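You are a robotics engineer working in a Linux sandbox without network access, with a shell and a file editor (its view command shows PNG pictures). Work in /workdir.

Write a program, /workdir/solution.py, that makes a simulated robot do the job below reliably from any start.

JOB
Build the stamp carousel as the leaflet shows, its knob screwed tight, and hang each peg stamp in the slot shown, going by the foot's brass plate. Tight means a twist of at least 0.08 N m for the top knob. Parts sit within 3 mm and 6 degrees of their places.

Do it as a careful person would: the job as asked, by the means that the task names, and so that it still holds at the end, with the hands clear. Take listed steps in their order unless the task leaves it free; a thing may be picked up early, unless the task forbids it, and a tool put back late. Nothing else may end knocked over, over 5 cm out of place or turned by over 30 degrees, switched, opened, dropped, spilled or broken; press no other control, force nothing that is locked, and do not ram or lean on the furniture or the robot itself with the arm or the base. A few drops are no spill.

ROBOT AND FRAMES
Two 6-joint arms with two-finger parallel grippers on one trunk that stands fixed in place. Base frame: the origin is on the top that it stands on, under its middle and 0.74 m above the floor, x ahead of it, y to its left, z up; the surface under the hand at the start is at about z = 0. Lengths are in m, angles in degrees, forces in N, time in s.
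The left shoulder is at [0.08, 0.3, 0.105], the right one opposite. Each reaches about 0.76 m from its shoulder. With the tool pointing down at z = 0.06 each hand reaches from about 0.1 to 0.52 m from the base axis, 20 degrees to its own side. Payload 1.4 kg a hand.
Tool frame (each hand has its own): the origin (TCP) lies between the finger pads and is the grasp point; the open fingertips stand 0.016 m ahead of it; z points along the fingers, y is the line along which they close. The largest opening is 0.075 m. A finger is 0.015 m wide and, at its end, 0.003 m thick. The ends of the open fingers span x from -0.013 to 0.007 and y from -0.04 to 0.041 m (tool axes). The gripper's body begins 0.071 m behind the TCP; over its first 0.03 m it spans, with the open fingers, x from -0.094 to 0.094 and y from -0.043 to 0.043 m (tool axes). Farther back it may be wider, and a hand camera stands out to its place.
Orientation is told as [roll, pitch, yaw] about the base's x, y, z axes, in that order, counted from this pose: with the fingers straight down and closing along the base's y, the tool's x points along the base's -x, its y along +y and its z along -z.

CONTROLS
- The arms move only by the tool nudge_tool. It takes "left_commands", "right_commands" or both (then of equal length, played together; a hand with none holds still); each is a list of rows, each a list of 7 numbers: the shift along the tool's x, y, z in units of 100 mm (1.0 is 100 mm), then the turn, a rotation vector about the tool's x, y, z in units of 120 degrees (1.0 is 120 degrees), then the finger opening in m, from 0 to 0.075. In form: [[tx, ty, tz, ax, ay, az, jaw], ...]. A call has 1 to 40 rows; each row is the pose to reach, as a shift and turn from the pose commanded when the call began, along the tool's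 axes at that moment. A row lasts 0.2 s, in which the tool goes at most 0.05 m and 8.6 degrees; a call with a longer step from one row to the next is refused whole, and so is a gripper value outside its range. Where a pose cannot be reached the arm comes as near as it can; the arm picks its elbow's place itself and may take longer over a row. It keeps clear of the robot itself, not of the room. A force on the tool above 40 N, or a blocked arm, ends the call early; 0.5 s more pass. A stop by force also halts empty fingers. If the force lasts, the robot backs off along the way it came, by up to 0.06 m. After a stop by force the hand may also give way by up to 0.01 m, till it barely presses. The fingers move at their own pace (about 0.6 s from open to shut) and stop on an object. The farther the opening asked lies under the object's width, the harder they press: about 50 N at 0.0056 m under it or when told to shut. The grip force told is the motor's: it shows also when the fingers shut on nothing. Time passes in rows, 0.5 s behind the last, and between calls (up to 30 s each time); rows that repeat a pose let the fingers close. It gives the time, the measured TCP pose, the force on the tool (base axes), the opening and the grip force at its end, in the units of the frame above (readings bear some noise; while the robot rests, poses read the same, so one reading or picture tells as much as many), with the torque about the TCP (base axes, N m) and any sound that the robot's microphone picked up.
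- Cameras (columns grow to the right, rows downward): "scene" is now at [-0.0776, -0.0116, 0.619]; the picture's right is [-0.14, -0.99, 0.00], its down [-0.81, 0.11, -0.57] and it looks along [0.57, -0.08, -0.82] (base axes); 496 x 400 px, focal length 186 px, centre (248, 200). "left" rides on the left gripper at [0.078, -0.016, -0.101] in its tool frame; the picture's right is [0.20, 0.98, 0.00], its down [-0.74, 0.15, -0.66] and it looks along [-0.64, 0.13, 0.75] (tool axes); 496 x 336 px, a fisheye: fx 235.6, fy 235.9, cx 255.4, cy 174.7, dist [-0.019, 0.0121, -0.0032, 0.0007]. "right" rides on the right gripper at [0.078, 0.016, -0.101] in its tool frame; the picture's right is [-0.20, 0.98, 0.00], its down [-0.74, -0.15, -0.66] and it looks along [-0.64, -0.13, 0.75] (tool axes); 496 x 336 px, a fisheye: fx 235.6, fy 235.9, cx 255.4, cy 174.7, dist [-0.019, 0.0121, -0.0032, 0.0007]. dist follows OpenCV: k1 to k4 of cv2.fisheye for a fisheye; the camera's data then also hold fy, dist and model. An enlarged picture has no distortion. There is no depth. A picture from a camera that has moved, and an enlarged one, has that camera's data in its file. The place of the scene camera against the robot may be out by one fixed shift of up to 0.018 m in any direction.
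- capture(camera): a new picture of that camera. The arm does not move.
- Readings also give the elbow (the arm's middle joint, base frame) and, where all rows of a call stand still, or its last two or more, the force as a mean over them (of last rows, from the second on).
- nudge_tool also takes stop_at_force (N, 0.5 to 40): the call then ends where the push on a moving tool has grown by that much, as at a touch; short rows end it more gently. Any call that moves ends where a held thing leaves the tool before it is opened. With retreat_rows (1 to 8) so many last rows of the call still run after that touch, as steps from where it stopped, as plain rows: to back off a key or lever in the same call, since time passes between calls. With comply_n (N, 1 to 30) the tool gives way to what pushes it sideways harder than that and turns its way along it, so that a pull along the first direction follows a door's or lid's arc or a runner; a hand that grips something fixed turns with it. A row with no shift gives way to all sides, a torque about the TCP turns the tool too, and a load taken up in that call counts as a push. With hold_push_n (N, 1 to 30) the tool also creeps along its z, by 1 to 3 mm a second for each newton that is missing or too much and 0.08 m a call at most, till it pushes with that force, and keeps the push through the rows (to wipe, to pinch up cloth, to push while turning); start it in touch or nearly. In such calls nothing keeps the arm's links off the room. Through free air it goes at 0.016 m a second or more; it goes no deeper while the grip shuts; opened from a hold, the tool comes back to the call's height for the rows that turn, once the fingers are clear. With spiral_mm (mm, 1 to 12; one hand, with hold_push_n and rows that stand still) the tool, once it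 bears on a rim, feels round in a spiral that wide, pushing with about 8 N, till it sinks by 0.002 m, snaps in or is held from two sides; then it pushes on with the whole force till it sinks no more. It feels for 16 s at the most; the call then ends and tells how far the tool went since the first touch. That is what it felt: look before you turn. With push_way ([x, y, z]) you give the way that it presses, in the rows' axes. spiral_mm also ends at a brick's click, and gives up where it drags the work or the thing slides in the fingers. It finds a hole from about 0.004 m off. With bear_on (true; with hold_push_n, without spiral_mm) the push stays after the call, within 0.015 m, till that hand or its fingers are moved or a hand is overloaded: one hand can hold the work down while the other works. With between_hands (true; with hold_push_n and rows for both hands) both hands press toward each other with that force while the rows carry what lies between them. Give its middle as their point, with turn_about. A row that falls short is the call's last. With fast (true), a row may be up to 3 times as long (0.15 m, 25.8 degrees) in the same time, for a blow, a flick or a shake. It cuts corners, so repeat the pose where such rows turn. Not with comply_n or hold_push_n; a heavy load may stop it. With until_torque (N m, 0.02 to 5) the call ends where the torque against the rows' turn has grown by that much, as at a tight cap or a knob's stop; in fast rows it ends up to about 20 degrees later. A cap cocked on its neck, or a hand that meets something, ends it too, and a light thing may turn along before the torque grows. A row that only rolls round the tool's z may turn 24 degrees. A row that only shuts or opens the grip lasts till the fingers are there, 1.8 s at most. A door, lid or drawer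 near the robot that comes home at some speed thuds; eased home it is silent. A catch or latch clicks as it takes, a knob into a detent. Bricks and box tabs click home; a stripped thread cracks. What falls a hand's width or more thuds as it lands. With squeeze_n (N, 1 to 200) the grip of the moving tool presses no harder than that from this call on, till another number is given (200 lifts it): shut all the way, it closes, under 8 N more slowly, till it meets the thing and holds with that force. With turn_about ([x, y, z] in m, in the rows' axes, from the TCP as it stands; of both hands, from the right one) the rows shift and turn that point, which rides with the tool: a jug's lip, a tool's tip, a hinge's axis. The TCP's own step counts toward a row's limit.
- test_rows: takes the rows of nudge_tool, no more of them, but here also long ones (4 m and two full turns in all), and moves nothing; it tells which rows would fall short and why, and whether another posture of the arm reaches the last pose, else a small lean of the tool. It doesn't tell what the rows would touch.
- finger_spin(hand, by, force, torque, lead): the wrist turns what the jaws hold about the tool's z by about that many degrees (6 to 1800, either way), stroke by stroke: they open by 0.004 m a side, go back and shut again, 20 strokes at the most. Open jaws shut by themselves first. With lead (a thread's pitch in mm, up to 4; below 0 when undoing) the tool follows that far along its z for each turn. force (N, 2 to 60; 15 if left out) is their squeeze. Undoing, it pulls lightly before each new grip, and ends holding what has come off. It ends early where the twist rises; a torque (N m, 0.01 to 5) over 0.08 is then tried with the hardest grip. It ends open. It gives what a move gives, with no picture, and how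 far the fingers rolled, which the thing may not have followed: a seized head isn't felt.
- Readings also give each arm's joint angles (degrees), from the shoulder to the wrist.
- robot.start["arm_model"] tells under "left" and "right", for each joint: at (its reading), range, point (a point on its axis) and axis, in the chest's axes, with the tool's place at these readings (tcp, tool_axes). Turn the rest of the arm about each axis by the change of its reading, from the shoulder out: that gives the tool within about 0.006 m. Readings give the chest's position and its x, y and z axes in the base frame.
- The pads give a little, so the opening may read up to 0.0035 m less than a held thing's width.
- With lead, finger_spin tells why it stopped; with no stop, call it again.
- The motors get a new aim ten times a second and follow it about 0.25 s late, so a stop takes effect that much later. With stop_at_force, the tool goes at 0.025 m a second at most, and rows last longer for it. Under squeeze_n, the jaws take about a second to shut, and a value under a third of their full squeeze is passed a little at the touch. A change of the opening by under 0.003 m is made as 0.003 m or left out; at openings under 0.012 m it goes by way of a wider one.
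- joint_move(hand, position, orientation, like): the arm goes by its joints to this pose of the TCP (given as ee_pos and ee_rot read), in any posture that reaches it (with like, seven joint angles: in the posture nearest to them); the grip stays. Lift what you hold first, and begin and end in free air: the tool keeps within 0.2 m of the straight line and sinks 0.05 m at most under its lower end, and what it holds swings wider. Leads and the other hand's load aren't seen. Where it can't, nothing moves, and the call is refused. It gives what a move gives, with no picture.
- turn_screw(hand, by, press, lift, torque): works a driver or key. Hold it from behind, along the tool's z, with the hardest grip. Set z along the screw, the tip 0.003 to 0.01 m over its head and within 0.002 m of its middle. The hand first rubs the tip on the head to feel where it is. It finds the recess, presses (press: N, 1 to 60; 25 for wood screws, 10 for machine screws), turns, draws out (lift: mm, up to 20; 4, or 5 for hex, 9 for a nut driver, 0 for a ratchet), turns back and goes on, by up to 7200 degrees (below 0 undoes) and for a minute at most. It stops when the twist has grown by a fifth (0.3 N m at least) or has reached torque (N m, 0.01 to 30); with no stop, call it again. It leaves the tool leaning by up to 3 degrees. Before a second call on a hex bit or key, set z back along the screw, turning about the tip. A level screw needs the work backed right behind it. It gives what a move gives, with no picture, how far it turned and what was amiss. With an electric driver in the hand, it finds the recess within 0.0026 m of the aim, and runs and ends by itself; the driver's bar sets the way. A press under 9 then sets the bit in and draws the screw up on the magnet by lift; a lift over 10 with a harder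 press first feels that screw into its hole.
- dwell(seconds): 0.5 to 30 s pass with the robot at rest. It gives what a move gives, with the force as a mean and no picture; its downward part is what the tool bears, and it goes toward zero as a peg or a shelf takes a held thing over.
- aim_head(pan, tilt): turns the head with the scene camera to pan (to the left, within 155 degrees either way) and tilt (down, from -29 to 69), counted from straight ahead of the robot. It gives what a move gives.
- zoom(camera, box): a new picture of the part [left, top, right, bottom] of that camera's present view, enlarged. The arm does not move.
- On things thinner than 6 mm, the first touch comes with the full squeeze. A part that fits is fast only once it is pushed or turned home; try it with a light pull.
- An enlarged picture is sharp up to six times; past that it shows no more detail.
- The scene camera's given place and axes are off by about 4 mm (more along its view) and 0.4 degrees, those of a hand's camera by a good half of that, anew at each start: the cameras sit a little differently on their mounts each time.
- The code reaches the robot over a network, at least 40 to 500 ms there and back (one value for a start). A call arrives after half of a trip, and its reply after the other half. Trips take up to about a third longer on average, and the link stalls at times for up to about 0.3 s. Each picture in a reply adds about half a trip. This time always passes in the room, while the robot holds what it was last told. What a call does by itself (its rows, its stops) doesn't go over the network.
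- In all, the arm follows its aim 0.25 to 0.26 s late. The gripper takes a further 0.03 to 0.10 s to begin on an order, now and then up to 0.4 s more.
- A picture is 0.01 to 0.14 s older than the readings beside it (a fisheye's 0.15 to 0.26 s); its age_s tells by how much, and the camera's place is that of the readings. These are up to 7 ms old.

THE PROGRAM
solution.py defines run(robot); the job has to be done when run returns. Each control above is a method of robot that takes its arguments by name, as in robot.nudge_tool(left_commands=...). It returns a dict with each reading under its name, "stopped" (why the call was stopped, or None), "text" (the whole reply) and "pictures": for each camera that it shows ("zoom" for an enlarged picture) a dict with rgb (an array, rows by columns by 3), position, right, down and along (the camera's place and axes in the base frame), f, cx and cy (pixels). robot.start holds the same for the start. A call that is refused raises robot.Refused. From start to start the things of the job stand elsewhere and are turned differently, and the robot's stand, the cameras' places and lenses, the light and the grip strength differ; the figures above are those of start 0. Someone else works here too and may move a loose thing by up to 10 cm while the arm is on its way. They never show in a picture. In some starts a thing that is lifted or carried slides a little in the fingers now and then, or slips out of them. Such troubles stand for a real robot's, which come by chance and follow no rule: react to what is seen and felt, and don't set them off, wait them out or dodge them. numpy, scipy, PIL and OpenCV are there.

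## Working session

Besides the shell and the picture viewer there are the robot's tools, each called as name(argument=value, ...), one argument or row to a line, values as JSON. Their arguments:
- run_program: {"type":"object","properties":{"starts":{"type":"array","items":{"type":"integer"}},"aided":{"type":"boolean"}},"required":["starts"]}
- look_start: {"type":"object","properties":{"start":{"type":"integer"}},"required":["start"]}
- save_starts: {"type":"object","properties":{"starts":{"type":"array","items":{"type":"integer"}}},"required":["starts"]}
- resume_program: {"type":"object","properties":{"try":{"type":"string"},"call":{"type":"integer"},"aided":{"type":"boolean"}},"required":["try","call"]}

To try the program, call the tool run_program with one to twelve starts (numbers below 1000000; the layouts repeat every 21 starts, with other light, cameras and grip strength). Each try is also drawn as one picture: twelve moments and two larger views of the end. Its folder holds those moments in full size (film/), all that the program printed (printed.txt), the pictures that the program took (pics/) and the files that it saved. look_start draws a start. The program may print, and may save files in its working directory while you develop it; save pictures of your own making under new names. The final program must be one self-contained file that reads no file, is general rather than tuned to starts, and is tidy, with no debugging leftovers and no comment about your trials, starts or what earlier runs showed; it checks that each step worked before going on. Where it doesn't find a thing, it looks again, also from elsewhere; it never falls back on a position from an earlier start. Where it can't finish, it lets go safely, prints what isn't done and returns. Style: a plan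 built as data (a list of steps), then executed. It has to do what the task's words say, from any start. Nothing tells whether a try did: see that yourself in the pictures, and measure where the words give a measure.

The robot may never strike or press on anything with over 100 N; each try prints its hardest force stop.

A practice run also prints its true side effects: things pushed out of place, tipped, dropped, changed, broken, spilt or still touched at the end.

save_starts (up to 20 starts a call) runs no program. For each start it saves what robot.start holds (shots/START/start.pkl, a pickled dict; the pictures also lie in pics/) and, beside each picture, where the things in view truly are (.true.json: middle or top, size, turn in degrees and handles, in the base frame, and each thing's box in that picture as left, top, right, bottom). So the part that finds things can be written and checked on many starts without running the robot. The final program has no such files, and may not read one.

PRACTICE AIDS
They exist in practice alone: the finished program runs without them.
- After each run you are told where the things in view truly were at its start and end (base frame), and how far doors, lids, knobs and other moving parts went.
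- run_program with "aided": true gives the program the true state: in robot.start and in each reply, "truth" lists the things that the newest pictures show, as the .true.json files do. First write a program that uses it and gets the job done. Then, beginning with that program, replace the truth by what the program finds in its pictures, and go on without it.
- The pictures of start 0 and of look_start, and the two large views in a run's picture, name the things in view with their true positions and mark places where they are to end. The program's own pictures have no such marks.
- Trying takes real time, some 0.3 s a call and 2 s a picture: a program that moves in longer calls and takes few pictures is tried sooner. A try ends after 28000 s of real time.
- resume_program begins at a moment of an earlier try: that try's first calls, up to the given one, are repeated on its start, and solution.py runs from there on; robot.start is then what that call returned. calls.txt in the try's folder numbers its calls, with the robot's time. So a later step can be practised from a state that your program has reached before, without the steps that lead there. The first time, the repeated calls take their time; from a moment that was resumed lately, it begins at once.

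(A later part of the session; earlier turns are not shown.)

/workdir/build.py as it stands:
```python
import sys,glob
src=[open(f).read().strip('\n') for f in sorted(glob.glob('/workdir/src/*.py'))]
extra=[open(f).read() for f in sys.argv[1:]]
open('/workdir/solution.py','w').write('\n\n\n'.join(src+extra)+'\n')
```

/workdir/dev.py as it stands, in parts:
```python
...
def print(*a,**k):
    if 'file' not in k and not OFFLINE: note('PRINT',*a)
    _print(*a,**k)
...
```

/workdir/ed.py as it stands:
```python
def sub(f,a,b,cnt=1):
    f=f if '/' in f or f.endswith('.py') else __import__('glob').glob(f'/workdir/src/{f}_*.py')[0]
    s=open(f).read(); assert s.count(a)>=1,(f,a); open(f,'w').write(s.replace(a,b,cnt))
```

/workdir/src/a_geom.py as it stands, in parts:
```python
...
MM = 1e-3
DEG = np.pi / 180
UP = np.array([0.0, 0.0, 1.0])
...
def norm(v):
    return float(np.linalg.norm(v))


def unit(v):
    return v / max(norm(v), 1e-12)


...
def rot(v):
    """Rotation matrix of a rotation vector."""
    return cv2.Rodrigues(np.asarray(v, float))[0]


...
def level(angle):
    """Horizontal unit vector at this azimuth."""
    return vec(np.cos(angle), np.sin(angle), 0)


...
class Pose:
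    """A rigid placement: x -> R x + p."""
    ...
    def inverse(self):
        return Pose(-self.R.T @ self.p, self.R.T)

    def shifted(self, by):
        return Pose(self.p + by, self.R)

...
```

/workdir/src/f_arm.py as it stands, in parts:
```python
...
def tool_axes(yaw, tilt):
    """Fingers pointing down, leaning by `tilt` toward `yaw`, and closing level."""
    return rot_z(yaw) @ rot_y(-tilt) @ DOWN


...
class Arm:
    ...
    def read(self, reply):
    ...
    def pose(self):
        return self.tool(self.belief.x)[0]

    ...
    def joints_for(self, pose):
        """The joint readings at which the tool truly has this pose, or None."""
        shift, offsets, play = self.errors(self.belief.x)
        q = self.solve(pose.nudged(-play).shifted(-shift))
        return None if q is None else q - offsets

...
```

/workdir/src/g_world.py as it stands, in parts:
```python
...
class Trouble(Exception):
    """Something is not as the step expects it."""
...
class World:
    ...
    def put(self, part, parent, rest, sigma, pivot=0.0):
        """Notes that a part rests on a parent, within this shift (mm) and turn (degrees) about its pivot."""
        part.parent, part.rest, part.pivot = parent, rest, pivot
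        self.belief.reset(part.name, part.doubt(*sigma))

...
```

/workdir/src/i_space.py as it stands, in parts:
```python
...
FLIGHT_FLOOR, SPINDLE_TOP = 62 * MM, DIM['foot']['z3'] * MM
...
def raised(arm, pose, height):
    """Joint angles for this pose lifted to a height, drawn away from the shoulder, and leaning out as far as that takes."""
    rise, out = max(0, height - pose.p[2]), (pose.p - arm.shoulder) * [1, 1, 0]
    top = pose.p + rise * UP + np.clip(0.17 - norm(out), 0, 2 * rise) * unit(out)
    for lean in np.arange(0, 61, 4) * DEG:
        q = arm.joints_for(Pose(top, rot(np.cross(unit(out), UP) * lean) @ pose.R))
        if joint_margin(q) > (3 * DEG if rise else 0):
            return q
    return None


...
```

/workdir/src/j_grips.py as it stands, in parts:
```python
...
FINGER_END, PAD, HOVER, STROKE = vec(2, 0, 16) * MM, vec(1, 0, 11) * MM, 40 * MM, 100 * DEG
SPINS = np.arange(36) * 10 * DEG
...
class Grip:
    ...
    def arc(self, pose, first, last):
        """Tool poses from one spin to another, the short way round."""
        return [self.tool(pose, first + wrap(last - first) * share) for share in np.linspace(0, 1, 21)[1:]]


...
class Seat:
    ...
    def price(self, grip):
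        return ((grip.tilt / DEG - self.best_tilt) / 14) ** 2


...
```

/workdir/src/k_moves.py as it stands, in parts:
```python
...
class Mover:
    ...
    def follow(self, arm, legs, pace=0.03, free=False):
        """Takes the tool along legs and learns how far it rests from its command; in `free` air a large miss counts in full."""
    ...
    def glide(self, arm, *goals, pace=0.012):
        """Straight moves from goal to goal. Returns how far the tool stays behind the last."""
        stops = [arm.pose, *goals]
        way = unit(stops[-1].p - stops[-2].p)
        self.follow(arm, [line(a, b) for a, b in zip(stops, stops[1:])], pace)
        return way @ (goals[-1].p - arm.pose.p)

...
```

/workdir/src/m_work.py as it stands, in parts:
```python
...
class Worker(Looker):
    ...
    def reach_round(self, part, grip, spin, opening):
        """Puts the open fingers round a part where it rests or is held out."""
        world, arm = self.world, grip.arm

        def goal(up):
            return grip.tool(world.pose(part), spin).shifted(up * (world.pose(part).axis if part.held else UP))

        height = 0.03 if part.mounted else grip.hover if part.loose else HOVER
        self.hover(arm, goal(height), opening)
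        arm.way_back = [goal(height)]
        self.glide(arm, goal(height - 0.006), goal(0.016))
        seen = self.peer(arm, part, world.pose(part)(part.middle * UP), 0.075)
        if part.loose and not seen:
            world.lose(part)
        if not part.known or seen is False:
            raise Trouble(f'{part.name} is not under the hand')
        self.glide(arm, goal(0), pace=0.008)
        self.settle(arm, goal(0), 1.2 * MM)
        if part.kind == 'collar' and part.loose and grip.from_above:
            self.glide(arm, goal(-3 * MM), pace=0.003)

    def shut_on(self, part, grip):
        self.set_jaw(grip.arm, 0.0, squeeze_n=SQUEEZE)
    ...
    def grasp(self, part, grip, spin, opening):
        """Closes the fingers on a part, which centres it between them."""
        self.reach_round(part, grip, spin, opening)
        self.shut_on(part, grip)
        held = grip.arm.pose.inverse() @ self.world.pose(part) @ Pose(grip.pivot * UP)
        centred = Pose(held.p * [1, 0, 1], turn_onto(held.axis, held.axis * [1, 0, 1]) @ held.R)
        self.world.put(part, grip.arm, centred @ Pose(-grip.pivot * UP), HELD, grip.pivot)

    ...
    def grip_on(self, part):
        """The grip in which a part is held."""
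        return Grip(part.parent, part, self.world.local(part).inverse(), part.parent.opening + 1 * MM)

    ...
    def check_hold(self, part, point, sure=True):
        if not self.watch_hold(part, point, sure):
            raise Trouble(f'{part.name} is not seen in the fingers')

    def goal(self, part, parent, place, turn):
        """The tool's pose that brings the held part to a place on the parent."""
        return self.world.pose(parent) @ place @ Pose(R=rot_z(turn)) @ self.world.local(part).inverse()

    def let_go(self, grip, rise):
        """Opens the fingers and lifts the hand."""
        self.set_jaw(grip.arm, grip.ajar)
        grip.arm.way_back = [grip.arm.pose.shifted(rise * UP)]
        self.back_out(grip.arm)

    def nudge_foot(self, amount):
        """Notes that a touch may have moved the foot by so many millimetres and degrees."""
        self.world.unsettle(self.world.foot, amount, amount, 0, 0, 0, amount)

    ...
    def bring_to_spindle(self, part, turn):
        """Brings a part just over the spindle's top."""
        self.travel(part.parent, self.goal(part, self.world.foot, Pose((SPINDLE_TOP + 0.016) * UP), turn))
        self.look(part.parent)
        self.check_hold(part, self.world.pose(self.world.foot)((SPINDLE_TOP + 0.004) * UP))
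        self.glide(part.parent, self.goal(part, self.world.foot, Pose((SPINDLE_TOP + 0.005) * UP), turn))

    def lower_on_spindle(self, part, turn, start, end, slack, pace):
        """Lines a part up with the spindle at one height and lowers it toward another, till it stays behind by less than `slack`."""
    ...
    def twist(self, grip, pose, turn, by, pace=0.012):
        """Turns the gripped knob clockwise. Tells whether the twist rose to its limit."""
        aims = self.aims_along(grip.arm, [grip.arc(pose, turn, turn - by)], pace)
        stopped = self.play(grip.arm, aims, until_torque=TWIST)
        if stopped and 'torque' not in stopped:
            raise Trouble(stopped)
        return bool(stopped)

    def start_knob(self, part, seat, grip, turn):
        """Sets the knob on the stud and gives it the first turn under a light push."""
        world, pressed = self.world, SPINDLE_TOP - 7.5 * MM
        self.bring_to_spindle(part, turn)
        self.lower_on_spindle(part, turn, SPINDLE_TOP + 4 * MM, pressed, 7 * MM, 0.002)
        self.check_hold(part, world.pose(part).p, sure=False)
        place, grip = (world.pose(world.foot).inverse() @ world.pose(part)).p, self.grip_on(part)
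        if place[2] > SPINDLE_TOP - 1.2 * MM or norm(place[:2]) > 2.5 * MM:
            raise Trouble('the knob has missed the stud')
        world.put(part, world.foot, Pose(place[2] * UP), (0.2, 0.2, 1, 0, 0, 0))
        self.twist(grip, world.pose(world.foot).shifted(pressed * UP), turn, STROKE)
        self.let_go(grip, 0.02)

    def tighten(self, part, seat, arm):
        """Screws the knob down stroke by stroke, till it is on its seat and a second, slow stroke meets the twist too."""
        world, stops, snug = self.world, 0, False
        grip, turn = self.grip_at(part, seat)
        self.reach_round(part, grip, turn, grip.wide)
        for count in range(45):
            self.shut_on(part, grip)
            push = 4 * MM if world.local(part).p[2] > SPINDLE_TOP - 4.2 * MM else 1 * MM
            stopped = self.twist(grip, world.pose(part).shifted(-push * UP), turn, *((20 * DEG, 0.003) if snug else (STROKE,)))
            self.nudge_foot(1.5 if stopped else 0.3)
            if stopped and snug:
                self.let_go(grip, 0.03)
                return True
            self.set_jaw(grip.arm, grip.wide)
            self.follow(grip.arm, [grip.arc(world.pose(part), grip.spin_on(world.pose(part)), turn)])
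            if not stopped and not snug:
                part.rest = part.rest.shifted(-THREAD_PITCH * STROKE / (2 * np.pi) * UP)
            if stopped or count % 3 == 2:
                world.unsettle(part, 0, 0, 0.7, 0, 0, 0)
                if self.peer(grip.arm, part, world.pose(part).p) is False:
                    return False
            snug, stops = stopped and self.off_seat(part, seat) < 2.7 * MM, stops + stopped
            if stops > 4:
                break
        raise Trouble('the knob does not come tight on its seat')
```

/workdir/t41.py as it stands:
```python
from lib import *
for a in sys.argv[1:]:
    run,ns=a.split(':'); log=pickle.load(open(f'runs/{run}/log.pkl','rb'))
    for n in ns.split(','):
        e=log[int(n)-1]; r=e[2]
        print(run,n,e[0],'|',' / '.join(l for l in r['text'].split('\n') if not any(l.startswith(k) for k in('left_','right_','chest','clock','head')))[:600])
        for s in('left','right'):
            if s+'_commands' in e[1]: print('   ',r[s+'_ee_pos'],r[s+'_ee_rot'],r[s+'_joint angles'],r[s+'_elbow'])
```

```bash
cd /workdir && for d in runs/02[45]_start*; do n=$(grep -n '===== knob' $d/dev.txt | tail -1 | cut -d: -f1); [ -n "$n" ] && echo "$d $(tail -n +$n $d/dev.txt | grep -m1 =====| cut -c1-40) $(tail -n +$n $d/dev.txt | grep 'held knob' | tail -1 | grep -o 'onfoot.*') strokes $(tail -n +$n $d/dev.txt | grep -c 'move [a-z]* 1[5-9] .*w=2[0-9]\.')"; done; python3 t41.py 025_start13:563,564,565,566,567,568
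```

```text
runs/024_start3 ===== knob right tilt 34 spin 30 cost 0. onfoot=[ -0.3  -0.3 144.6] lean=[-0.   0.7] strokes 22
runs/024_start4 ===== knob right tilt 34 spin 120 cost 2 onfoot=[  1.1  -1.7 142. ] lean=[ 0.  -1.5] strokes 23
runs/024_start5 ===== knob right tilt 34 spin 80 cost 1. onfoot=[  0.3  -1.  143.1] lean=[0. 2.] strokes 22
runs/024_start6 ===== knob right tilt 30 spin 30 cost 0. onfoot=[ -0.4  -0.1 144.4] lean=[0.  1.4] strokes 22
runs/024_start7 ===== knob left tilt 30 spin 300 cost 0. onfoot=[ -0.   -0.4 144.6] lean=[ 0.6 -0. ] strokes 23
runs/024_start8 ===== knob right tilt 26 spin 50 cost 0. onfoot=[  0.2  -2.3 141.7] lean=[ 0.2 -1.2] strokes 22
runs/025_start10 ===== knob right tilt 34 spin 40 cost 0. onfoot=[  0.1  -1.5 142. ] lean=[-0.1 -1. ] strokes 23
runs/025_start11 ===== knob right tilt 22 spin 40 cost 0. onfoot=[ 25.1 303.2  62.5] lean=[-2.7  1. ] strokes 7
runs/025_start12 ===== knob right tilt 30 spin 80 cost 0. onfoot=[ -0.8  -0.9 144.7] lean=[-0.3  1.2] strokes 22
runs/025_start13 ===== knob left tilt 30 spin 0 cost 0.4/ onfoot=[ -0.3   0.6 144.6] lean=[1.3 0. ] strokes 2
runs/025_start14 ===== knob right tilt 34 spin 30 cost 0. onfoot=[  0.4  -1.7 142. ] lean=[ 0.4 -1.5] strokes 22
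runs/025_start15 ===== knob right tilt 34 spin 80 cost 4. onfoot=[ -0.4  -2.1 142.1] lean=[-0.1 -1.4] strokes 22
runs/025_start16 ===== knob left tilt 30 spin 320 cost 0. onfoot=[ -0.8  -0.4 142.3] lean=[-1.2  0.2] strokes 22
runs/025_start18 ===== knob left tilt 34 spin 290 cost 1. onfoot=[ -2.1  -0.3 141.8] lean=[-1.8 -0. ] strokes 22
runs/025_start19 ===== knob left tilt 22 spin 330 cost 0. onfoot=[214.5  -8.3  60.3] lean=[-1.3  2.5] strokes 6
runs/025_start21 ===== knob left tilt 26 spin 290 cost 0. onfoot=[ -1.1  -0.3 142. ] lean=[-1.1  0.1] strokes 22
runs/025_start9 ===== knob left tilt 26 spin 330 cost 0. onfoot=[ -1.4   0.1 142.8] lean=[ 1.6 -0.9] strokes 23
025_start13 563 zoom | 3.19 times; it has an f, cx and cy of its own
025_start13 564 nudge_tool | left joints allow a turn about the tool's z of: [50.0, -180.0]
    [0.3646, 0.0097, 0.1775] [3.2, -34.2, -101.7] [37.2, 21.1, 0.0, 69.4, 70.1, 61.1, -58.5] [0.1519, 0.2301, 0.3511]
025_start13 565 nudge_tool | left joints allow a turn about the tool's z of: [50.0, -180.0]
    [0.3661, 0.0094, 0.1739] [3.4, -34.2, -102.1] [37.1, 21.2, 0.0, 70.1, 69.3, 61.1, -58.9] [0.1519, 0.2301, 0.3511]
025_start13 566 nudge_tool | left joints allow a turn about the tool's z of: [50.0, -180.0]
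    [0.3667, 0.0084, 0.1929] [3.6, -34.3, -102.2] [37.1, 22.6, 0.0, 63.7, 74.1, 61.1, -58.9] [0.157, 0.227, 0.3488]
025_start13 567 nudge_tool | left joints allow a turn about the tool's z of: [170.0, -70.0] / heard: thud, thud
    [0.3556, -0.0025, 0.2098] [-2.0, -32.6, -0.3] [50.6, 21.9, 0.0, 60.7, 73.7, 113.1, 44.9] [0.1351, 0.2081, 0.35]
025_start13 568 capture | taken
```

```bash
cd /workdir && grep -n "knob\b.*dict\|'knob':\|knob=dict\|foot=dict" src/b_shapes.py | head; sed -n 75,80p src/b_shapes.py; for d in runs/02[45]_start*; do n=$(grep -n 'held knob' $d/dev.txt | tail -1 | cut -d: -f1); case $d in *start11|*start19|*start17) continue;; esac; echo "$d"; tail -n +$((n-3)) $d/dev.txt | head -6 | sed 's/ T=\[[^]]*\]//; s/  */ /g; s/\[ /[/g; s/ t=[0-9.]*//; s/see .*held//' | cut -c1-150 | sed -n '1p;3,5p'; done
```

```text
81:    foot=dict(R=56, h=12, z0=1.5, c=2.0, c2=3.0, x0=29.8, x1=46.2, w=19.3, s=8, z1=131.7, s2=5, z2=135.2, r=2.86, z3=146),
87:    knob=dict(b=8.7, z0=6.1, r=12.9, z1=8, z2=20.8, t=10, h=24, hole=3.8))
101:    if name == 'knob': return knob_shape(D['knob'])
    return [turned('black', [(d['b'], 0), (d['b'], d['z0'])]),
            turned('black', [(d['b'], d['z0']), (d['r'], d['z1']), (d['r'], d['z2']), (d['t'], d['h'])], roughness=0.45),
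            Piece('mark', 'hole', circle(d['hole'], 0, 24), facing=-1)]


DIM = dict(
runs/024_start3
466 move right 3 at=[336.9 26.7 176.9] miss=[-0.7 -0.1 0.4 -0.1 0.1 -0.1] w=24.9 F=[0.7, 1.0, 1.2] 
468 move right 9 at=[335.2 27.3 171. ] miss=[1. -0.6 -5.3 -0.8 -0.1 -0.2] w=24.9 F=[-0.2, -1.4, 6.3] 
469  knob 0.95/46 off=[-0.1 0.1 1.5 -0.1 2.9 0.7] onfoot=[-0.3 -0.3 144.6] lean=[-0. 0.7]
470 move right 16 at=[326.9 35.9 168.8] miss=[-2.5 0.5 -3.9 -0. 1. -0.1] w=24.6 F=[-0.2, -0.7, 5.0] 
runs/024_start4
458 move right 3 at=[339.7 15.9 175.8] miss=[-0.3 1. 0.3 0.1 -0.2 0.2] w=25.1 F=[-0.2, 1.8, 0.5] 
460 move right 9 at=[338.7 17.9 167.3] miss=[0.9 -1.7 -3.6 -0.3 -0.2 -0.2] w=25.1 F=[0.7, 0.0, 3.8] 
461  knob 0.95/43 off=[-0.5 0.3 1.6 -0.8 4.7 0. ] onfoot=[1.1 -1.7 142. ] lean=[0. -1.5]
462 move right 16 at=[328.3 24.8 166.8] miss=[-1.2 0.2 -3.4 -0.2 0.9 -0.2] w=25.1 F=[-1.1, -0.4, 6.2] 
runs/024_start5
491 move right 3 at=[333.9 12.4 175.9] miss=[0.1 0.1 0.6 0.2 -0.3 -0. ] w=24.6 F=[1.2, 1.7, 1.4] 
493 move right 9 at=[333.2 13.4 167.6] miss=[0.6 -0.7 -3.4 -0.4 0.1 0.1] w=24.6 F=[-0.1, -0.4, 6.5] 
494  knob 0.94/40 off=[-0.8 0.5 0.2 -0.3 0.6 0.7] onfoot=[0.3 -1. 143.1] lean=[0. 2.]
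495 move right 16 at=[326. 21.2 167.7] miss=[-2. 0.2 -3.6 -0. 1. -0.4] w=24.6 F=[-1.1, -2.0, 4.1] 
runs/024_start6
453 move right 3 at=[324.2 12.9 176. ] miss=[-0.3 0.3 1.9 0.2 -0.2 0. ] w=24.4 F=[-0.2, 0.1, 0.6] 
455 move right 8 at=[323.1 13.3 170.2] miss=[0.8 0.2 -4.8 -0.8 0.4 -0. ] w=24.4 F=[0.5, -1.5, 7.3] 
456  knob 0.96/42 off=[-0.1 0.2 1.1 -0.9 1.9 -0. ] onfoot=[-0.4 -0.1 144.4] lean=[0. 1.4]
457 move right 16 at=[317.3 20.1 169.6] miss=[-1.8 0.2 -4.1 -0. 0.7 -0.4] w=24.6 F=[-1.6, -1.5, 4.6] 
runs/024_start7
492  knob 0.97/43 off=[-0.7 0.1 0.7 0.1 2.7 -0.5] onfoot=[-1.7 -1.9 150. ] lean=[-0.5 0.3]
494 move left 8 at=[290.4 32.6 169.5] miss=[-0. -1.1 -5.1 -0.2 0.7 -0.1] w=24.9 F=[-2.3, -0.3, 10.0] 
495  knob 0.96/42 off=[-0.9 0.1 0.9 0. 2.8 -0.6] onfoot=[-0. -0.4 144.6] lean=[0.6 -0. ]
496 move left 16 at=[299. 39.1 167.2] miss=[0.5 2.1 -3. 0.7 0.2 -0.5] w=24.9 F=[-0.7, 0.6, 4.7] 
runs/024_start8
462 move right 3 at=[300.9 13.5 177.4] miss=[1.5 0.1 -0.4 0.3 0.1 -0.1] w=24.6 F=[1.2, 0.8, 0.7] 
464 move right 9 at=[301.4 14.9 166.7] miss=[0.6 -1.4 -2.3 -0.7 0. -0.1] w=24.6 F=[1.1, -0.2, 7.2] 
465  knob 0.92/38 off=[-0.6 0.4 1.7 -0.7 4.5 0.5] onfoot=[0.2 -2.3 141.7] lean=[0.2 -1.2]
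466 move right 16 at=[295. 19.6 167.5] miss=[-2.6 -0. -4.1 -0.3 1.2 -0.6] w=24.6 F=[-1.1, -0.5, 6.0] 
runs/025_start10
478 move right 3 at=[318.9 2.1 174.7] miss=[-0.5 0.6 0.3 0.2 -0. 0.1] w=24.6 F=[0.7, 0.3, -1.1] 
480 move right 8 at=[317.8 4.2 166.8] miss=[0.5 -1.5 -3.1 -0.6 0.1 0.2] w=24.5 F=[-0.2, -0.8, 4.1] 
481  knob 0.96/43 off=[0.9 0.2 0.9 -0.3 4.8 0.2] onfoot=[0.1 -1.5 142. ] lean=[-0.1 -1. ]
482 move right 16 at=[310. 10.6 167.8] miss=[-2.4 0.7 -4.2 -0.1 0.9 -0.9] w=24.5 F=[-1.4, -2.1, 4.9] 
runs/025_start12
459 move right 3 at=[314.7 10.4 177.6] miss=[0.2 0.6 0.4 0.3 -0.2 0.2] w=24.8 F=[1.0, 1.5, -0.3] 
461 move right 8 at=[314.6 11.9 170.9] miss=[-0. -0.9 -4.9 -0.8 0.1 0. ] w=24.8 F=[-0.6, -2.3, 8.9] 
462  knob 0.95/43 off=[-1. 0.3 1.8 -0.8 1.5 0.2] onfoot=[-0.8 -0.9 144.7] lean=[-0.3 1.2]
463 move right 16 at=[306.7 20.5 168.1] miss=[-2.9 0.7 -3.2 0.1 0.9 -0.1] w=24.8 F=[-1.5, -1.5, 6.1] 
runs/025_start13
560  knob 0.97/43 off=[-0.6 0.2 1.4 0.3 3.6 0.4] onfoot=[-0.5 -2.3 149. ] lean=[-0.3 0.2]
562 move left 8 at=[361.5 15.1 170.1] miss=[-0.6 -0.6 -5.4 0.2 0.8 0. ] w=24.9 F=[-0.7, 0.4, 8.2] 
563  knob 0.96/43 off=[-0.6 0.2 1.4 0.3 3.2 0.9] onfoot=[-0.3 0.6 144.6] lean=[1.3 0. ]
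564 move left 16 at=[369.5 23.5 169.5] miss=[1.9 0.5 -4.2 0.2 -0.5 -0.4] w=24.9 F=[-1.7, 2.0, 7.0] 
runs/025_start14
480 move right 3 at=[345.5 24.7 175.4] miss=[-1.2 0.4 1.3 0.3 -0.1 -0.1] w=25.0 F=[0.9, 1.0, -0.3] 
482 move right 8 at=[343.5 26.3 167. ] miss=[1.1 -1.8 -3.1 -0.7 -0. -0.1] w=25.0 F=[1.3, 0.5, 5.1] 
483  knob 0.93/43 off=[0.4 0.3 0.5 -0.5 5.4 0.8] onfoot=[0.4 -1.7 142. ] lean=[0.4 -1.5]
484 move right 16 at=[334.4 33. 167.8] miss=[-1.7 0.1 -4.2 -0.2 1.2 -0.2] w=25.0 F=[-0.2, -2.4, 3.6] 
runs/025_start15
469 move right 3 at=[341. 21.2 174.6] miss=[0.8 0.4 0.6 -0.1 0.1 -0. ] w=24.6 F=[0.6, 0.3, -0.3] 
471 move right 8 at=[341.4 22.7 167. ] miss=[0.4 -1.1 -3.3 -0.5 -0. 0.2] w=24.6 F=[1.8, 0.0, 3.3] 
472  knob 0.93/41 off=[-0.2 0.3 1.4 -0.9 4.6 0.4] onfoot=[-0.4 -2.1 142.1] lean=[-0.1 -1.4]
473 move right 16 at=[333.1 30.5 167.1] miss=[-1.9 0. -3.7 -0.2 0.8 -0.8] w=24.6 F=[0.0, 1.0, 3.7] 
runs/025_start16
501  knob 0.98/43 off=[-0.2 0. 0.7 0.4 1.7 -0.3] onfoot=[-0.4 -0.9 149.4] lean=[0.1 0.3]
503 move left 8 at=[325.6 31.9 168.2] miss=[-0.6 -0.4 -3.5 0.1 0.2 -0.3] w=24.4 F=[-0.6, -1.5, 7.4] 
504  knob 0.94/41 off=[0.2 0.1 0.9 0.2 3.1 -0.1] onfoot=[-0.8 -0.4 142.3] lean=[-1.2 0.2]
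505 move left 16 at=[331.8 38.8 167.3] miss=[0.2 1.1 -2.8 0.7 0.3 -0.7] w=24.4 F=[-0.4, 1.2, 3.4] 
runs/025_start18
475 move left 3 at=[307.1 12.4 175.6] miss=[0.4 0.6 0.5 -0.4 -0.3 0.2] w=24.6 F=[0.8, 0.1, 0.7] 
477 move left 8 at=[309.3 13.7 166.8] miss=[-2.8 -1.5 -3.2 0. 0.5 -0. ] w=24.4 F=[-0.9, 0.1, 3.2] 
478  knob 0.93/42 off=[0.2 -0.1 0.5 0.1 5.3 -0.4] onfoot=[-2.1 -0.3 141.8] lean=[-1.8 -0. ]
479 move left 16 at=[317. 21.2 165.9] miss=[-0.6 2.1 -1.7 0.7 -0. -0. ] w=24.4 F=[-1.0, -0.4, 0.9] 
runs/025_start21
467  knob 0.98/44 off=[0.2 -0. 0.3 -0.5 1.9 0.4] onfoot=[-0.6 0.5 149.9] lean=[-0. 0.3]
469 move left 8 at=[322.9 32.8 168.6] miss=[-1.1 -0.4 -3.2 0.2 0.9 0.2] w=24.9 F=[-0.8, -1.8, 6.5] 
470  knob 0.94/44 off=[0.6 0.1 0.1 -0.8 3.9 0.5] onfoot=[-1.1 -0.3 142. ] lean=[-1.1 0.1]
471 move left 16 at=[328.9 37.7 168. ] miss=[-0.1 0.9 -2.5 0.3 0.3 -0.4] w=24.6 F=[-1.7, 1.4, 2.3] 
runs/025_start9
479  knob 0.97/42 off=[0.4 0. 0.1 0.4 3.5 -0.3] onfoot=[-0.9 -1.8 149.9] lean=[-0.6 0.3]
481 move left 8 at=[347.8 20.4 168.5] miss=[-0.4 -0.4 -3.7 0.4 0.4 -0.2] w=24.8 F=[-0.6, 0.3, 7.0] 
482  knob 0.93/42 off=[0.1 0. 0.2 0.5 2.3 -0.3] onfoot=[-1.4 0.1 142.8] lean=[1.6 -0.9]
483 move left 16 at=[355.1 25.4 167.5] miss=[0.3 1.5 -3.1 0.8 0.2 -0.4] w=24.8 F=[-0.7, 2.0, 3.8] 
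```

```bash
cd /workdir && cat t39.py; python3 t39.py 025_start14:483 025_start13:563 024_start8:465 025_start12:462 2>&1 | tail -5
```

```text
exec(open('lib.py').read())
ims=[]
for a in sys.argv[1:]:
    run,n=a.split(':'); w,s,names=snapshot(run,int(n)); v=w.measure(s,names)
    print(a,{k:(v.get(k),round(t.share,2),round(t.count),round(t.against)) for k,t in w.tallies.items()})
    im=verdicts(w,s,list(w.tallies),1,0.6); ims.append(cv2.copyMakeBorder(im,0,496-im.shape[0],0,496-im.shape[1],0) if im.shape[1]<=496 else cv2.resize(im,(496,496)))
while len(ims)%3 and len(ims)>3: ims.append(0*ims[0])
cv2.imwrite('o.png',np.vstack([np.hstack(ims[i:i+3]) for i in range(0,len(ims),3)]))
025_start14:483 {'foot': (None, np.float64(0.83), 4, 0), 'swheel': (True, np.float64(0.89), 79, 0), 'brown': (True, np.float64(1.0), 10, 0), 'black': (True, np.float64(0.83), 38, 0), 'white': (True, np.float64(0.58), 43, 16), 'grey': (True, np.float64(0.94), 32, 2), 'collar1': (True, np.float64(0.91), 65, 0), 'knob': (True, np.float64(0.93), 43, 1)}
025_start13:563 {'foot': (None, np.float64(0.82), 3, 0), 'swheel': (True, np.float64(0.82), 95, 2), 'brown': (True, np.float64(0.88), 43, 4), 'black': (True, np.float64(0.86), 42, 1), 'white': (True, np.float64(1.0), 47, 0), 'grey': (True, np.float64(0.86), 7, 1), 'collar2': (True, np.float64(0.87), 73, 6), 'knob': (True, np.float64(0.96), 43, 0)}
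024_start8:465 {'foot': (None, np.float64(0.43), 2, 0), 'swheel': (True, np.float64(0.89), 99, 3), 'black': (True, np.float64(0.73), 30, 0), 'white': (True, np.float64(0.68), 45, 12), 'grey': (True, np.float64(0.95), 49, 3), 'collar1': (True, np.float64(0.73), 65, 11), 'knob': (True, np.float64(0.92), 38, 0)}
025_start12:462 {'foot': (None, np.float64(0.96), 5, 0), 'swheel': (True, np.float64(0.93), 101, 0), 'brown': (True, np.float64(1.0), 7, 0), 'black': (True, np.float64(0.87), 32, 0), 'white': (True, np.float64(0.62), 43, 14), 'grey': (True, np.float64(0.91), 38, 3), 'collar2': (True, np.float64(0.75), 72, 11), 'knob': (True, np.float64(0.95), 43, 0)}
```

View /workdir/o.png

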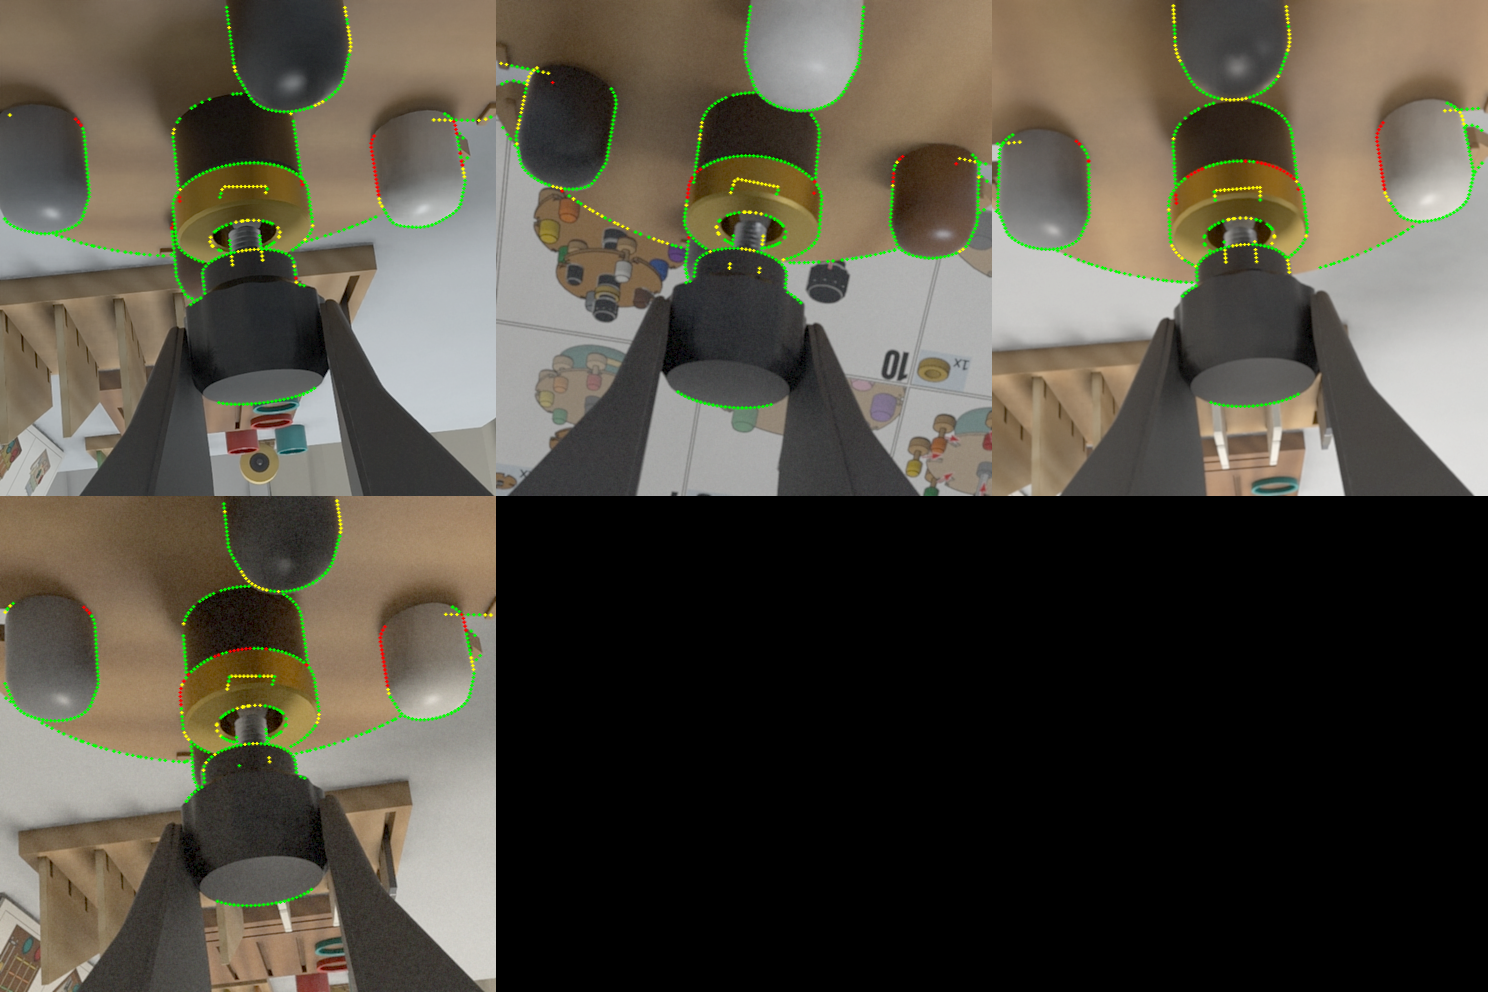

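```bash
cd /workdir && python3 - <<'E'
from ed import sub
s=open('src/m_work.py').read()
a=s.index('    def start_knob'); b=s.index('    def tighten')
s=s[:a]+'''    def depth_on_stud(self, part):
        """How far the held knob has sunk over the stud's tip."""
        self.check_hold(part, self.world.pose(part).p, sure=False)
        place = (self.world.pose(self.world.foot).inverse() @ self.world.pose(part)).p
        if place[2] > SPINDLE_TOP - 0.8 * MM or norm(place[:2]) > 3.5 * MM:
            raise Trouble('the knob has missed the stud')
        return SPINDLE_TOP - place[2]

    def start_knob(self, part, seat, grip, turn):
        """Sets the knob on the stud and turns it to and fro under a light push, till a stroke forward leaves it well sunk."""
        world, pressed = self.world, SPINDLE_TOP - 7.5 * MM
        self.bring_to_spindle(part, turn)
        self.lower_on_spindle(part, turn, SPINDLE_TOP + 4 * MM, pressed, 7 * MM, 0.002)
        self.depth_on_stud(part)
        for aside in [0 * UP] + [2 * MM * level(angle) for angle in SPINS[::9]]:
            grip, axis = self.grip_on(part), world.pose(world.foot).shifted(pressed * UP + aside)
            if aside.any():
                self.follow(grip.arm, [grip.arc(axis, turn - STROKE, turn)], pace=0.012)
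            self.twist(grip, axis, turn, STROKE)
            self.nudge_foot(0.3)
            depth = self.depth_on_stud(part)
            if depth > 2.5 * MM:
                world.put(part, world.foot, Pose((SPINDLE_TOP - depth) * UP), (0.2, 0.2, 1, 0, 0, 0))
                return self.let_go(grip, 0.03)
        raise Trouble('the knob does not sink onto the stud')

'''+s[b:]
open('src/m_work.py','w').write(s)
sub('m','''        """Puts the open fingers round a part where it rests or is held out."""''','''        """Puts the open fingers round a part where it rests or is held out. Tells whether the part is there."""''')
sub('m','''        if not part.known or seen is False:
            raise Trouble(f'{part.name} is not under the hand')
''','''        if not part.known or seen is False:
            return False
''')
sub('m','''            self.glide(arm, goal(-3 * MM), pace=0.003)
''','''            self.glide(arm, goal(-3 * MM), pace=0.003)
        return True
''')
sub('m','''        self.reach_round(part, grip, spin, opening)
        self.shut_on''','''        if not self.reach_round(part, grip, spin, opening):
            raise Trouble(f'{part.name} is not under the hand')
        self.shut_on''')
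sub('m','''        self.reach_round(part, grip, turn, grip.wide)
''','''        if not self.reach_round(part, grip, turn, grip.wide):
            return False
''')
sub('j','''        return ((grip.tilt / DEG - self.best_tilt) / 14) ** 2
''','''        """The hand's camera sees best from low down, with the fingers leaning away from it."""
        return ((grip.tilt / DEG - self.best_tilt) / 14) ** 2 + 4 * (grip.on_part.R[2, 0] > 0)
''')
E
python3 - <<'E'
import os; os.chdir('/workdir')
exec(open('lib.py').read())
print(tool_axes(0,22*DEG), tool_axes(0,-22*DEG))
E
grep -h "=====" runs/02[45]*/dev.txt | awk '{print $5}' | sort -n | uniq -c
```

```text
[[-0.93  0.    0.37]
 [ 0.    1.    0.  ]
 [-0.37  0.   -0.93]] [[-0.93  0.   -0.37]
 [ 0.    1.    0.  ]
 [ 0.37  0.   -0.93]]
     13 14
    143 22
      3 26
     75 28
     69 30
     37 34
      8 36
      1 101
      1 112
      1 117
```

```bash
cd /workdir && python3 - <<'E'
from ed import sub
sub('m','''        self.depth_on_stud(part)
        for aside''','''        self.depth_on_stud(part)
        grip.arm.way_back.insert(0, grip.arm.pose)
        for aside''')
sub('m','if depth > 2.5 * MM:','if depth > 2.3 * MM:')
E
python3 t53.py yellow | head -4; python3 t53.py collar1 | sed -n '1,4p;8,11p'; python3 t53.py knob | sed -n '1,4p'; python3 build.py dev.py
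```

```text
['foot', 'lwheel', 'swheel', 'collar2', 'sleeve1']
1 80 15:NONE | 0:NONE | -20:NONE | -45:l t-24 c30 3/10/13 0s
1 90 15:l t-24 c30 6/12/20 0s | 0:l t-24 c22 7/13/17 0s | -20:l t-24 c21 8/12/16 0s | -45:l t-24 c16 9/16/22 0s
1 100 15:l t-24 c24 15/21/27 0s | 0:l t-24 c15 17/20/24 0s | -20:l t-24 c15 18/20/23 0s | -45:r t36 c12 16/30/-99 0s
['foot', 'lwheel', 'swheel', 'collar2', 'sleeve1']
1 80 15:NONE | 0:NONE | -20:NONE | -45:NONE
1 90 15:NONE | 0:NONE | -20:NONE | -45:NONE
1 100 15:NONE | 0:NONE | -20:NONE | -45:NONE
1 200 0:l t28 c22 30/30/30 0s | -20:l t16 c11 30/30/30 0s | -45:l t16 c11 30/30/28 0s
-1 80 15:NONE | 0:NONE | -20:NONE | -45:NONE
-1 90 15:NONE | 0:NONE | -20:NONE | -45:NONE
-1 100 15:NONE | 0:NONE | -20:NONE | -45:NONE
['foot', 'lwheel', 'swheel', 'collar2', 'sleeve1']
1 80 15:NONE | 0:NONE | -20:NONE | -45:NONE
1 90 15:NONE | 0:NONE | -20:NONE | -45:NONE
1 100 15:NONE | 0:NONE | -20:NONE | -45:NONE
Traceback (most recent call last):
  File "/workdir/t53.py", line 25, in <module>
    print(side,r,' | '.join(out),flush=True)
    ~~~~~^^^^^^^^^^^^^^^^^^^^^^^^^^^^^^^^^^^
  File "dev.py", line 57, in print
    _print(*a,**k)
    ~~~~~~^^^^^^^^
BrokenPipeError: [Errno 32] Broken pipe
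Exception ignored on flushing sys.stdout:
BrokenPipeError: [Errno 32] Broken pipe
```

```bash
cd /workdir && python3 - <<'E'
from ed import sub
sub('i','''drawn away from the shoulder, and leaning out as far as that takes."""
    rise, out = max(0, height - pose.p[2]), (pose.p - arm.shoulder) * [1, 1, 0]
    top = pose.p + rise * UP + np.clip(0.17 - norm(out), 0, 2 * rise) * unit(out)
    for lean in np.arange(0, 61, 4) * DEG:
        q = arm.joints_for(Pose(top, rot(np.cross(unit(out), UP) * lean) @ pose.R))
''','''drawn away from the nearer shoulder, and leaning out as far as that takes."""
    rise, away = max(0, height - pose.p[2]), (pose.p - arm.shoulder * [1, arm.side * np.sign(pose.p[1]), 1]) * [1, 1, 0]
    top = pose.p + rise * UP + np.clip(0.17 - norm(away), 0, 2 * rise) * unit(away)
    across = np.cross(unit((top - arm.shoulder) * [1, 1, 0]), UP)
    for lean in np.arange(0, 61, 4) * DEG:
        q = arm.joints_for(Pose(top, rot(across * lean) @ pose.R))
''')
E
python3 t53.py yellow; python3 t53.py grey
```

```text
['foot', 'lwheel', 'swheel', 'collar2', 'sleeve1']
1 80 15:NONE | 0:NONE | -20:NONE | -45:l t-24 c30 3/10/13 0s
1 90 15:l t-24 c30 6/12/20 0s | 0:l t-24 c22 7/13/17 0s | -20:l t-24 c21 8/12/16 0s | -45:l t-24 c16 9/16/22 0s
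1 100 15:l t-24 c24 15/21/27 0s | 0:l t-24 c15 17/20/24 0s | -20:l t-24 c15 18/20/23 0s | -45:r t36 c12 16/30/18 0s
1 115 15:l t-24 c22 19/25/30 0s | 0:l t-24 c14 27/30/30 0s | -20:l t-24 c13 27/30/30 0s | -45:r t36 c6 23/30/28 1s
1 130 15:l t-24 c22 22/30/30 0s | 0:l t30 c11 22/24/30 1s | -20:l t22 c6 22/30/30 1s | -45:r t30 c5 30/30/30 1s
1 160 0:l t30 c8 30/30/30 1s | -20:l t30 c5 22/25/30 1s | -45:r t30 c5 30/30/30 1s
1 200 0:l t30 c6 30/30/30 1s | -20:l t30 c5 30/30/30 1s | -45:r t22 c5 30/30/30 1s
-1 80 15:r t-24 c167 2/11/13 0s | 0:r t-14 c67 3/12/13 0s | -20:r t-24 c43 3/11/15 0s | -45:NONE
-1 90 15:r t6 c80 6/14/17 0s | 0:r t-4 c49 10/18/21 0s | -20:r t-14 c12 14/20/24 0s | -45:r t-24 c23 13/19/26 0s
-1 100 15:r t-24 c23 15/17/23 0s | 0:r t-24 c12 14/19/27 0s | -20:r t6 c10 15/23/26 0s | -45:r t-14 c12 17/24/30 0s
-1 115 15:r t-24 c19 23/28/30 1s | 0:r t-24 c10 25/30/30 0s | -20:r t14 c5 23/30/30 1s | -45:r t14 c6 25/25/29 1s
-1 130 15:r t-24 c19 23/30/30 1s | 0:r t-24 c9 29/30/30 1s | -20:r t22 c5 29/30/30 1s | -45:r t22 c5 27/30/30 1s
-1 160 0:r t36 c7 30/30/30 1s | -20:r t22 c5 30/30/30 1s | -45:r t22 c5 30/30/30 1s
-1 200 0:r t30 c6 30/30/30 1s | -20:r t22 c5 30/30/30 1s | -45:r t22 c5 30/30/30 1s
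['foot', 'lwheel', 'swheel', 'collar2', 'sleeve1']
1 80 15:l t-24 c176 3/10/14 0s | 0:l t-24 c110 2/10/15 0s | -20:l t-24 c39 3/11/15 0s | -45:l t-24 c35 2/9/15 0s
1 90 15:l t-24 c32 6/13/18 0s | 0:l t-24 c26 8/12/14 0s | -20:l t-14 c21 9/17/21 0s | -45:l t-14 c17 8/15/21 0s
1 100 15:l t-14 c27 14/18/23 0s | 0:l t-14 c17 13/20/28 0s | -20:l t-14 c15 14/20/29 0s | -45:l t-14 c13 18/24/30 0s
1 115 15:l t-24 c25 18/25/30 0s | 0:l t-14 c14 23/24/27 1s | -20:l t14 c10 20/23/29 1s | -45:r t36 c7 26/30/30 1s
1 130 15:l t36 c23 16/18/30 1s | 0:l t30 c12 21/23/30 1s | -20:l t22 c7 20/28/30 1s | -45:r t30 c6 27/30/30 1s
1 160 0:l t30 c9 30/30/30 1s | -20:l t22 c7 30/30/30 1s | -45:r t30 c6 30/30/30 1s
1 200 0:l t30 c8 30/30/30 1s | -20:l t22 c7 30/30/30 1s | -45:r t22 c5 30/30/30 1s
-1 80 15:r t-14 c142 2/11/13 0s | 0:r t-14 c69 4/12/15 0s | -20:r t-14 c19 5/13/16 0s | -45:NONE
-1 90 15:r t6 c82 6/13/16 0s | 0:r t-24 c21 5/11/18 0s | -20:r t-14 c12 15/18/23 0s | -45:r t-24 c22 12/18/26 0s
-1 100 15:r t-24 c24 15/16/22 0s | 0:r t-24 c11 14/19/26 0s | -20:r t6 c8 14/22/25 0s | -45:r t-14 c10 17/24/30 0s
-1 115 15:r t-24 c20 23/27/30 1s | 0:r t-14 c10 28/28/30 1s | -20:r t14 c5 21/29/30 1s | -45:r t6 c6 27/30/30 1s
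-1 130 15:r t-24 c20 22/30/30 1s | 0:r t-14 c9 27/28/30 1s | -20:r t22 c5 27/30/30 1s | -45:r t22 c5 25/30/30 1s
-1 160 0:r t36 c8 30/30/30 1s | -20:r t22 c5 30/30/30 1s | -45:r t22 c5 30/30/30 1s
-1 200 0:r t30 c7 30/30/30 1s | -20:r t22 c5 30/30/30 1s | -45:r t22 c5 30/30/30 1s
```

```bash
cd /workdir && python3 build.py dev.py && python3 -c "import ast;ast.parse(open('solution.py').read())"
```

```text
(no output)
```

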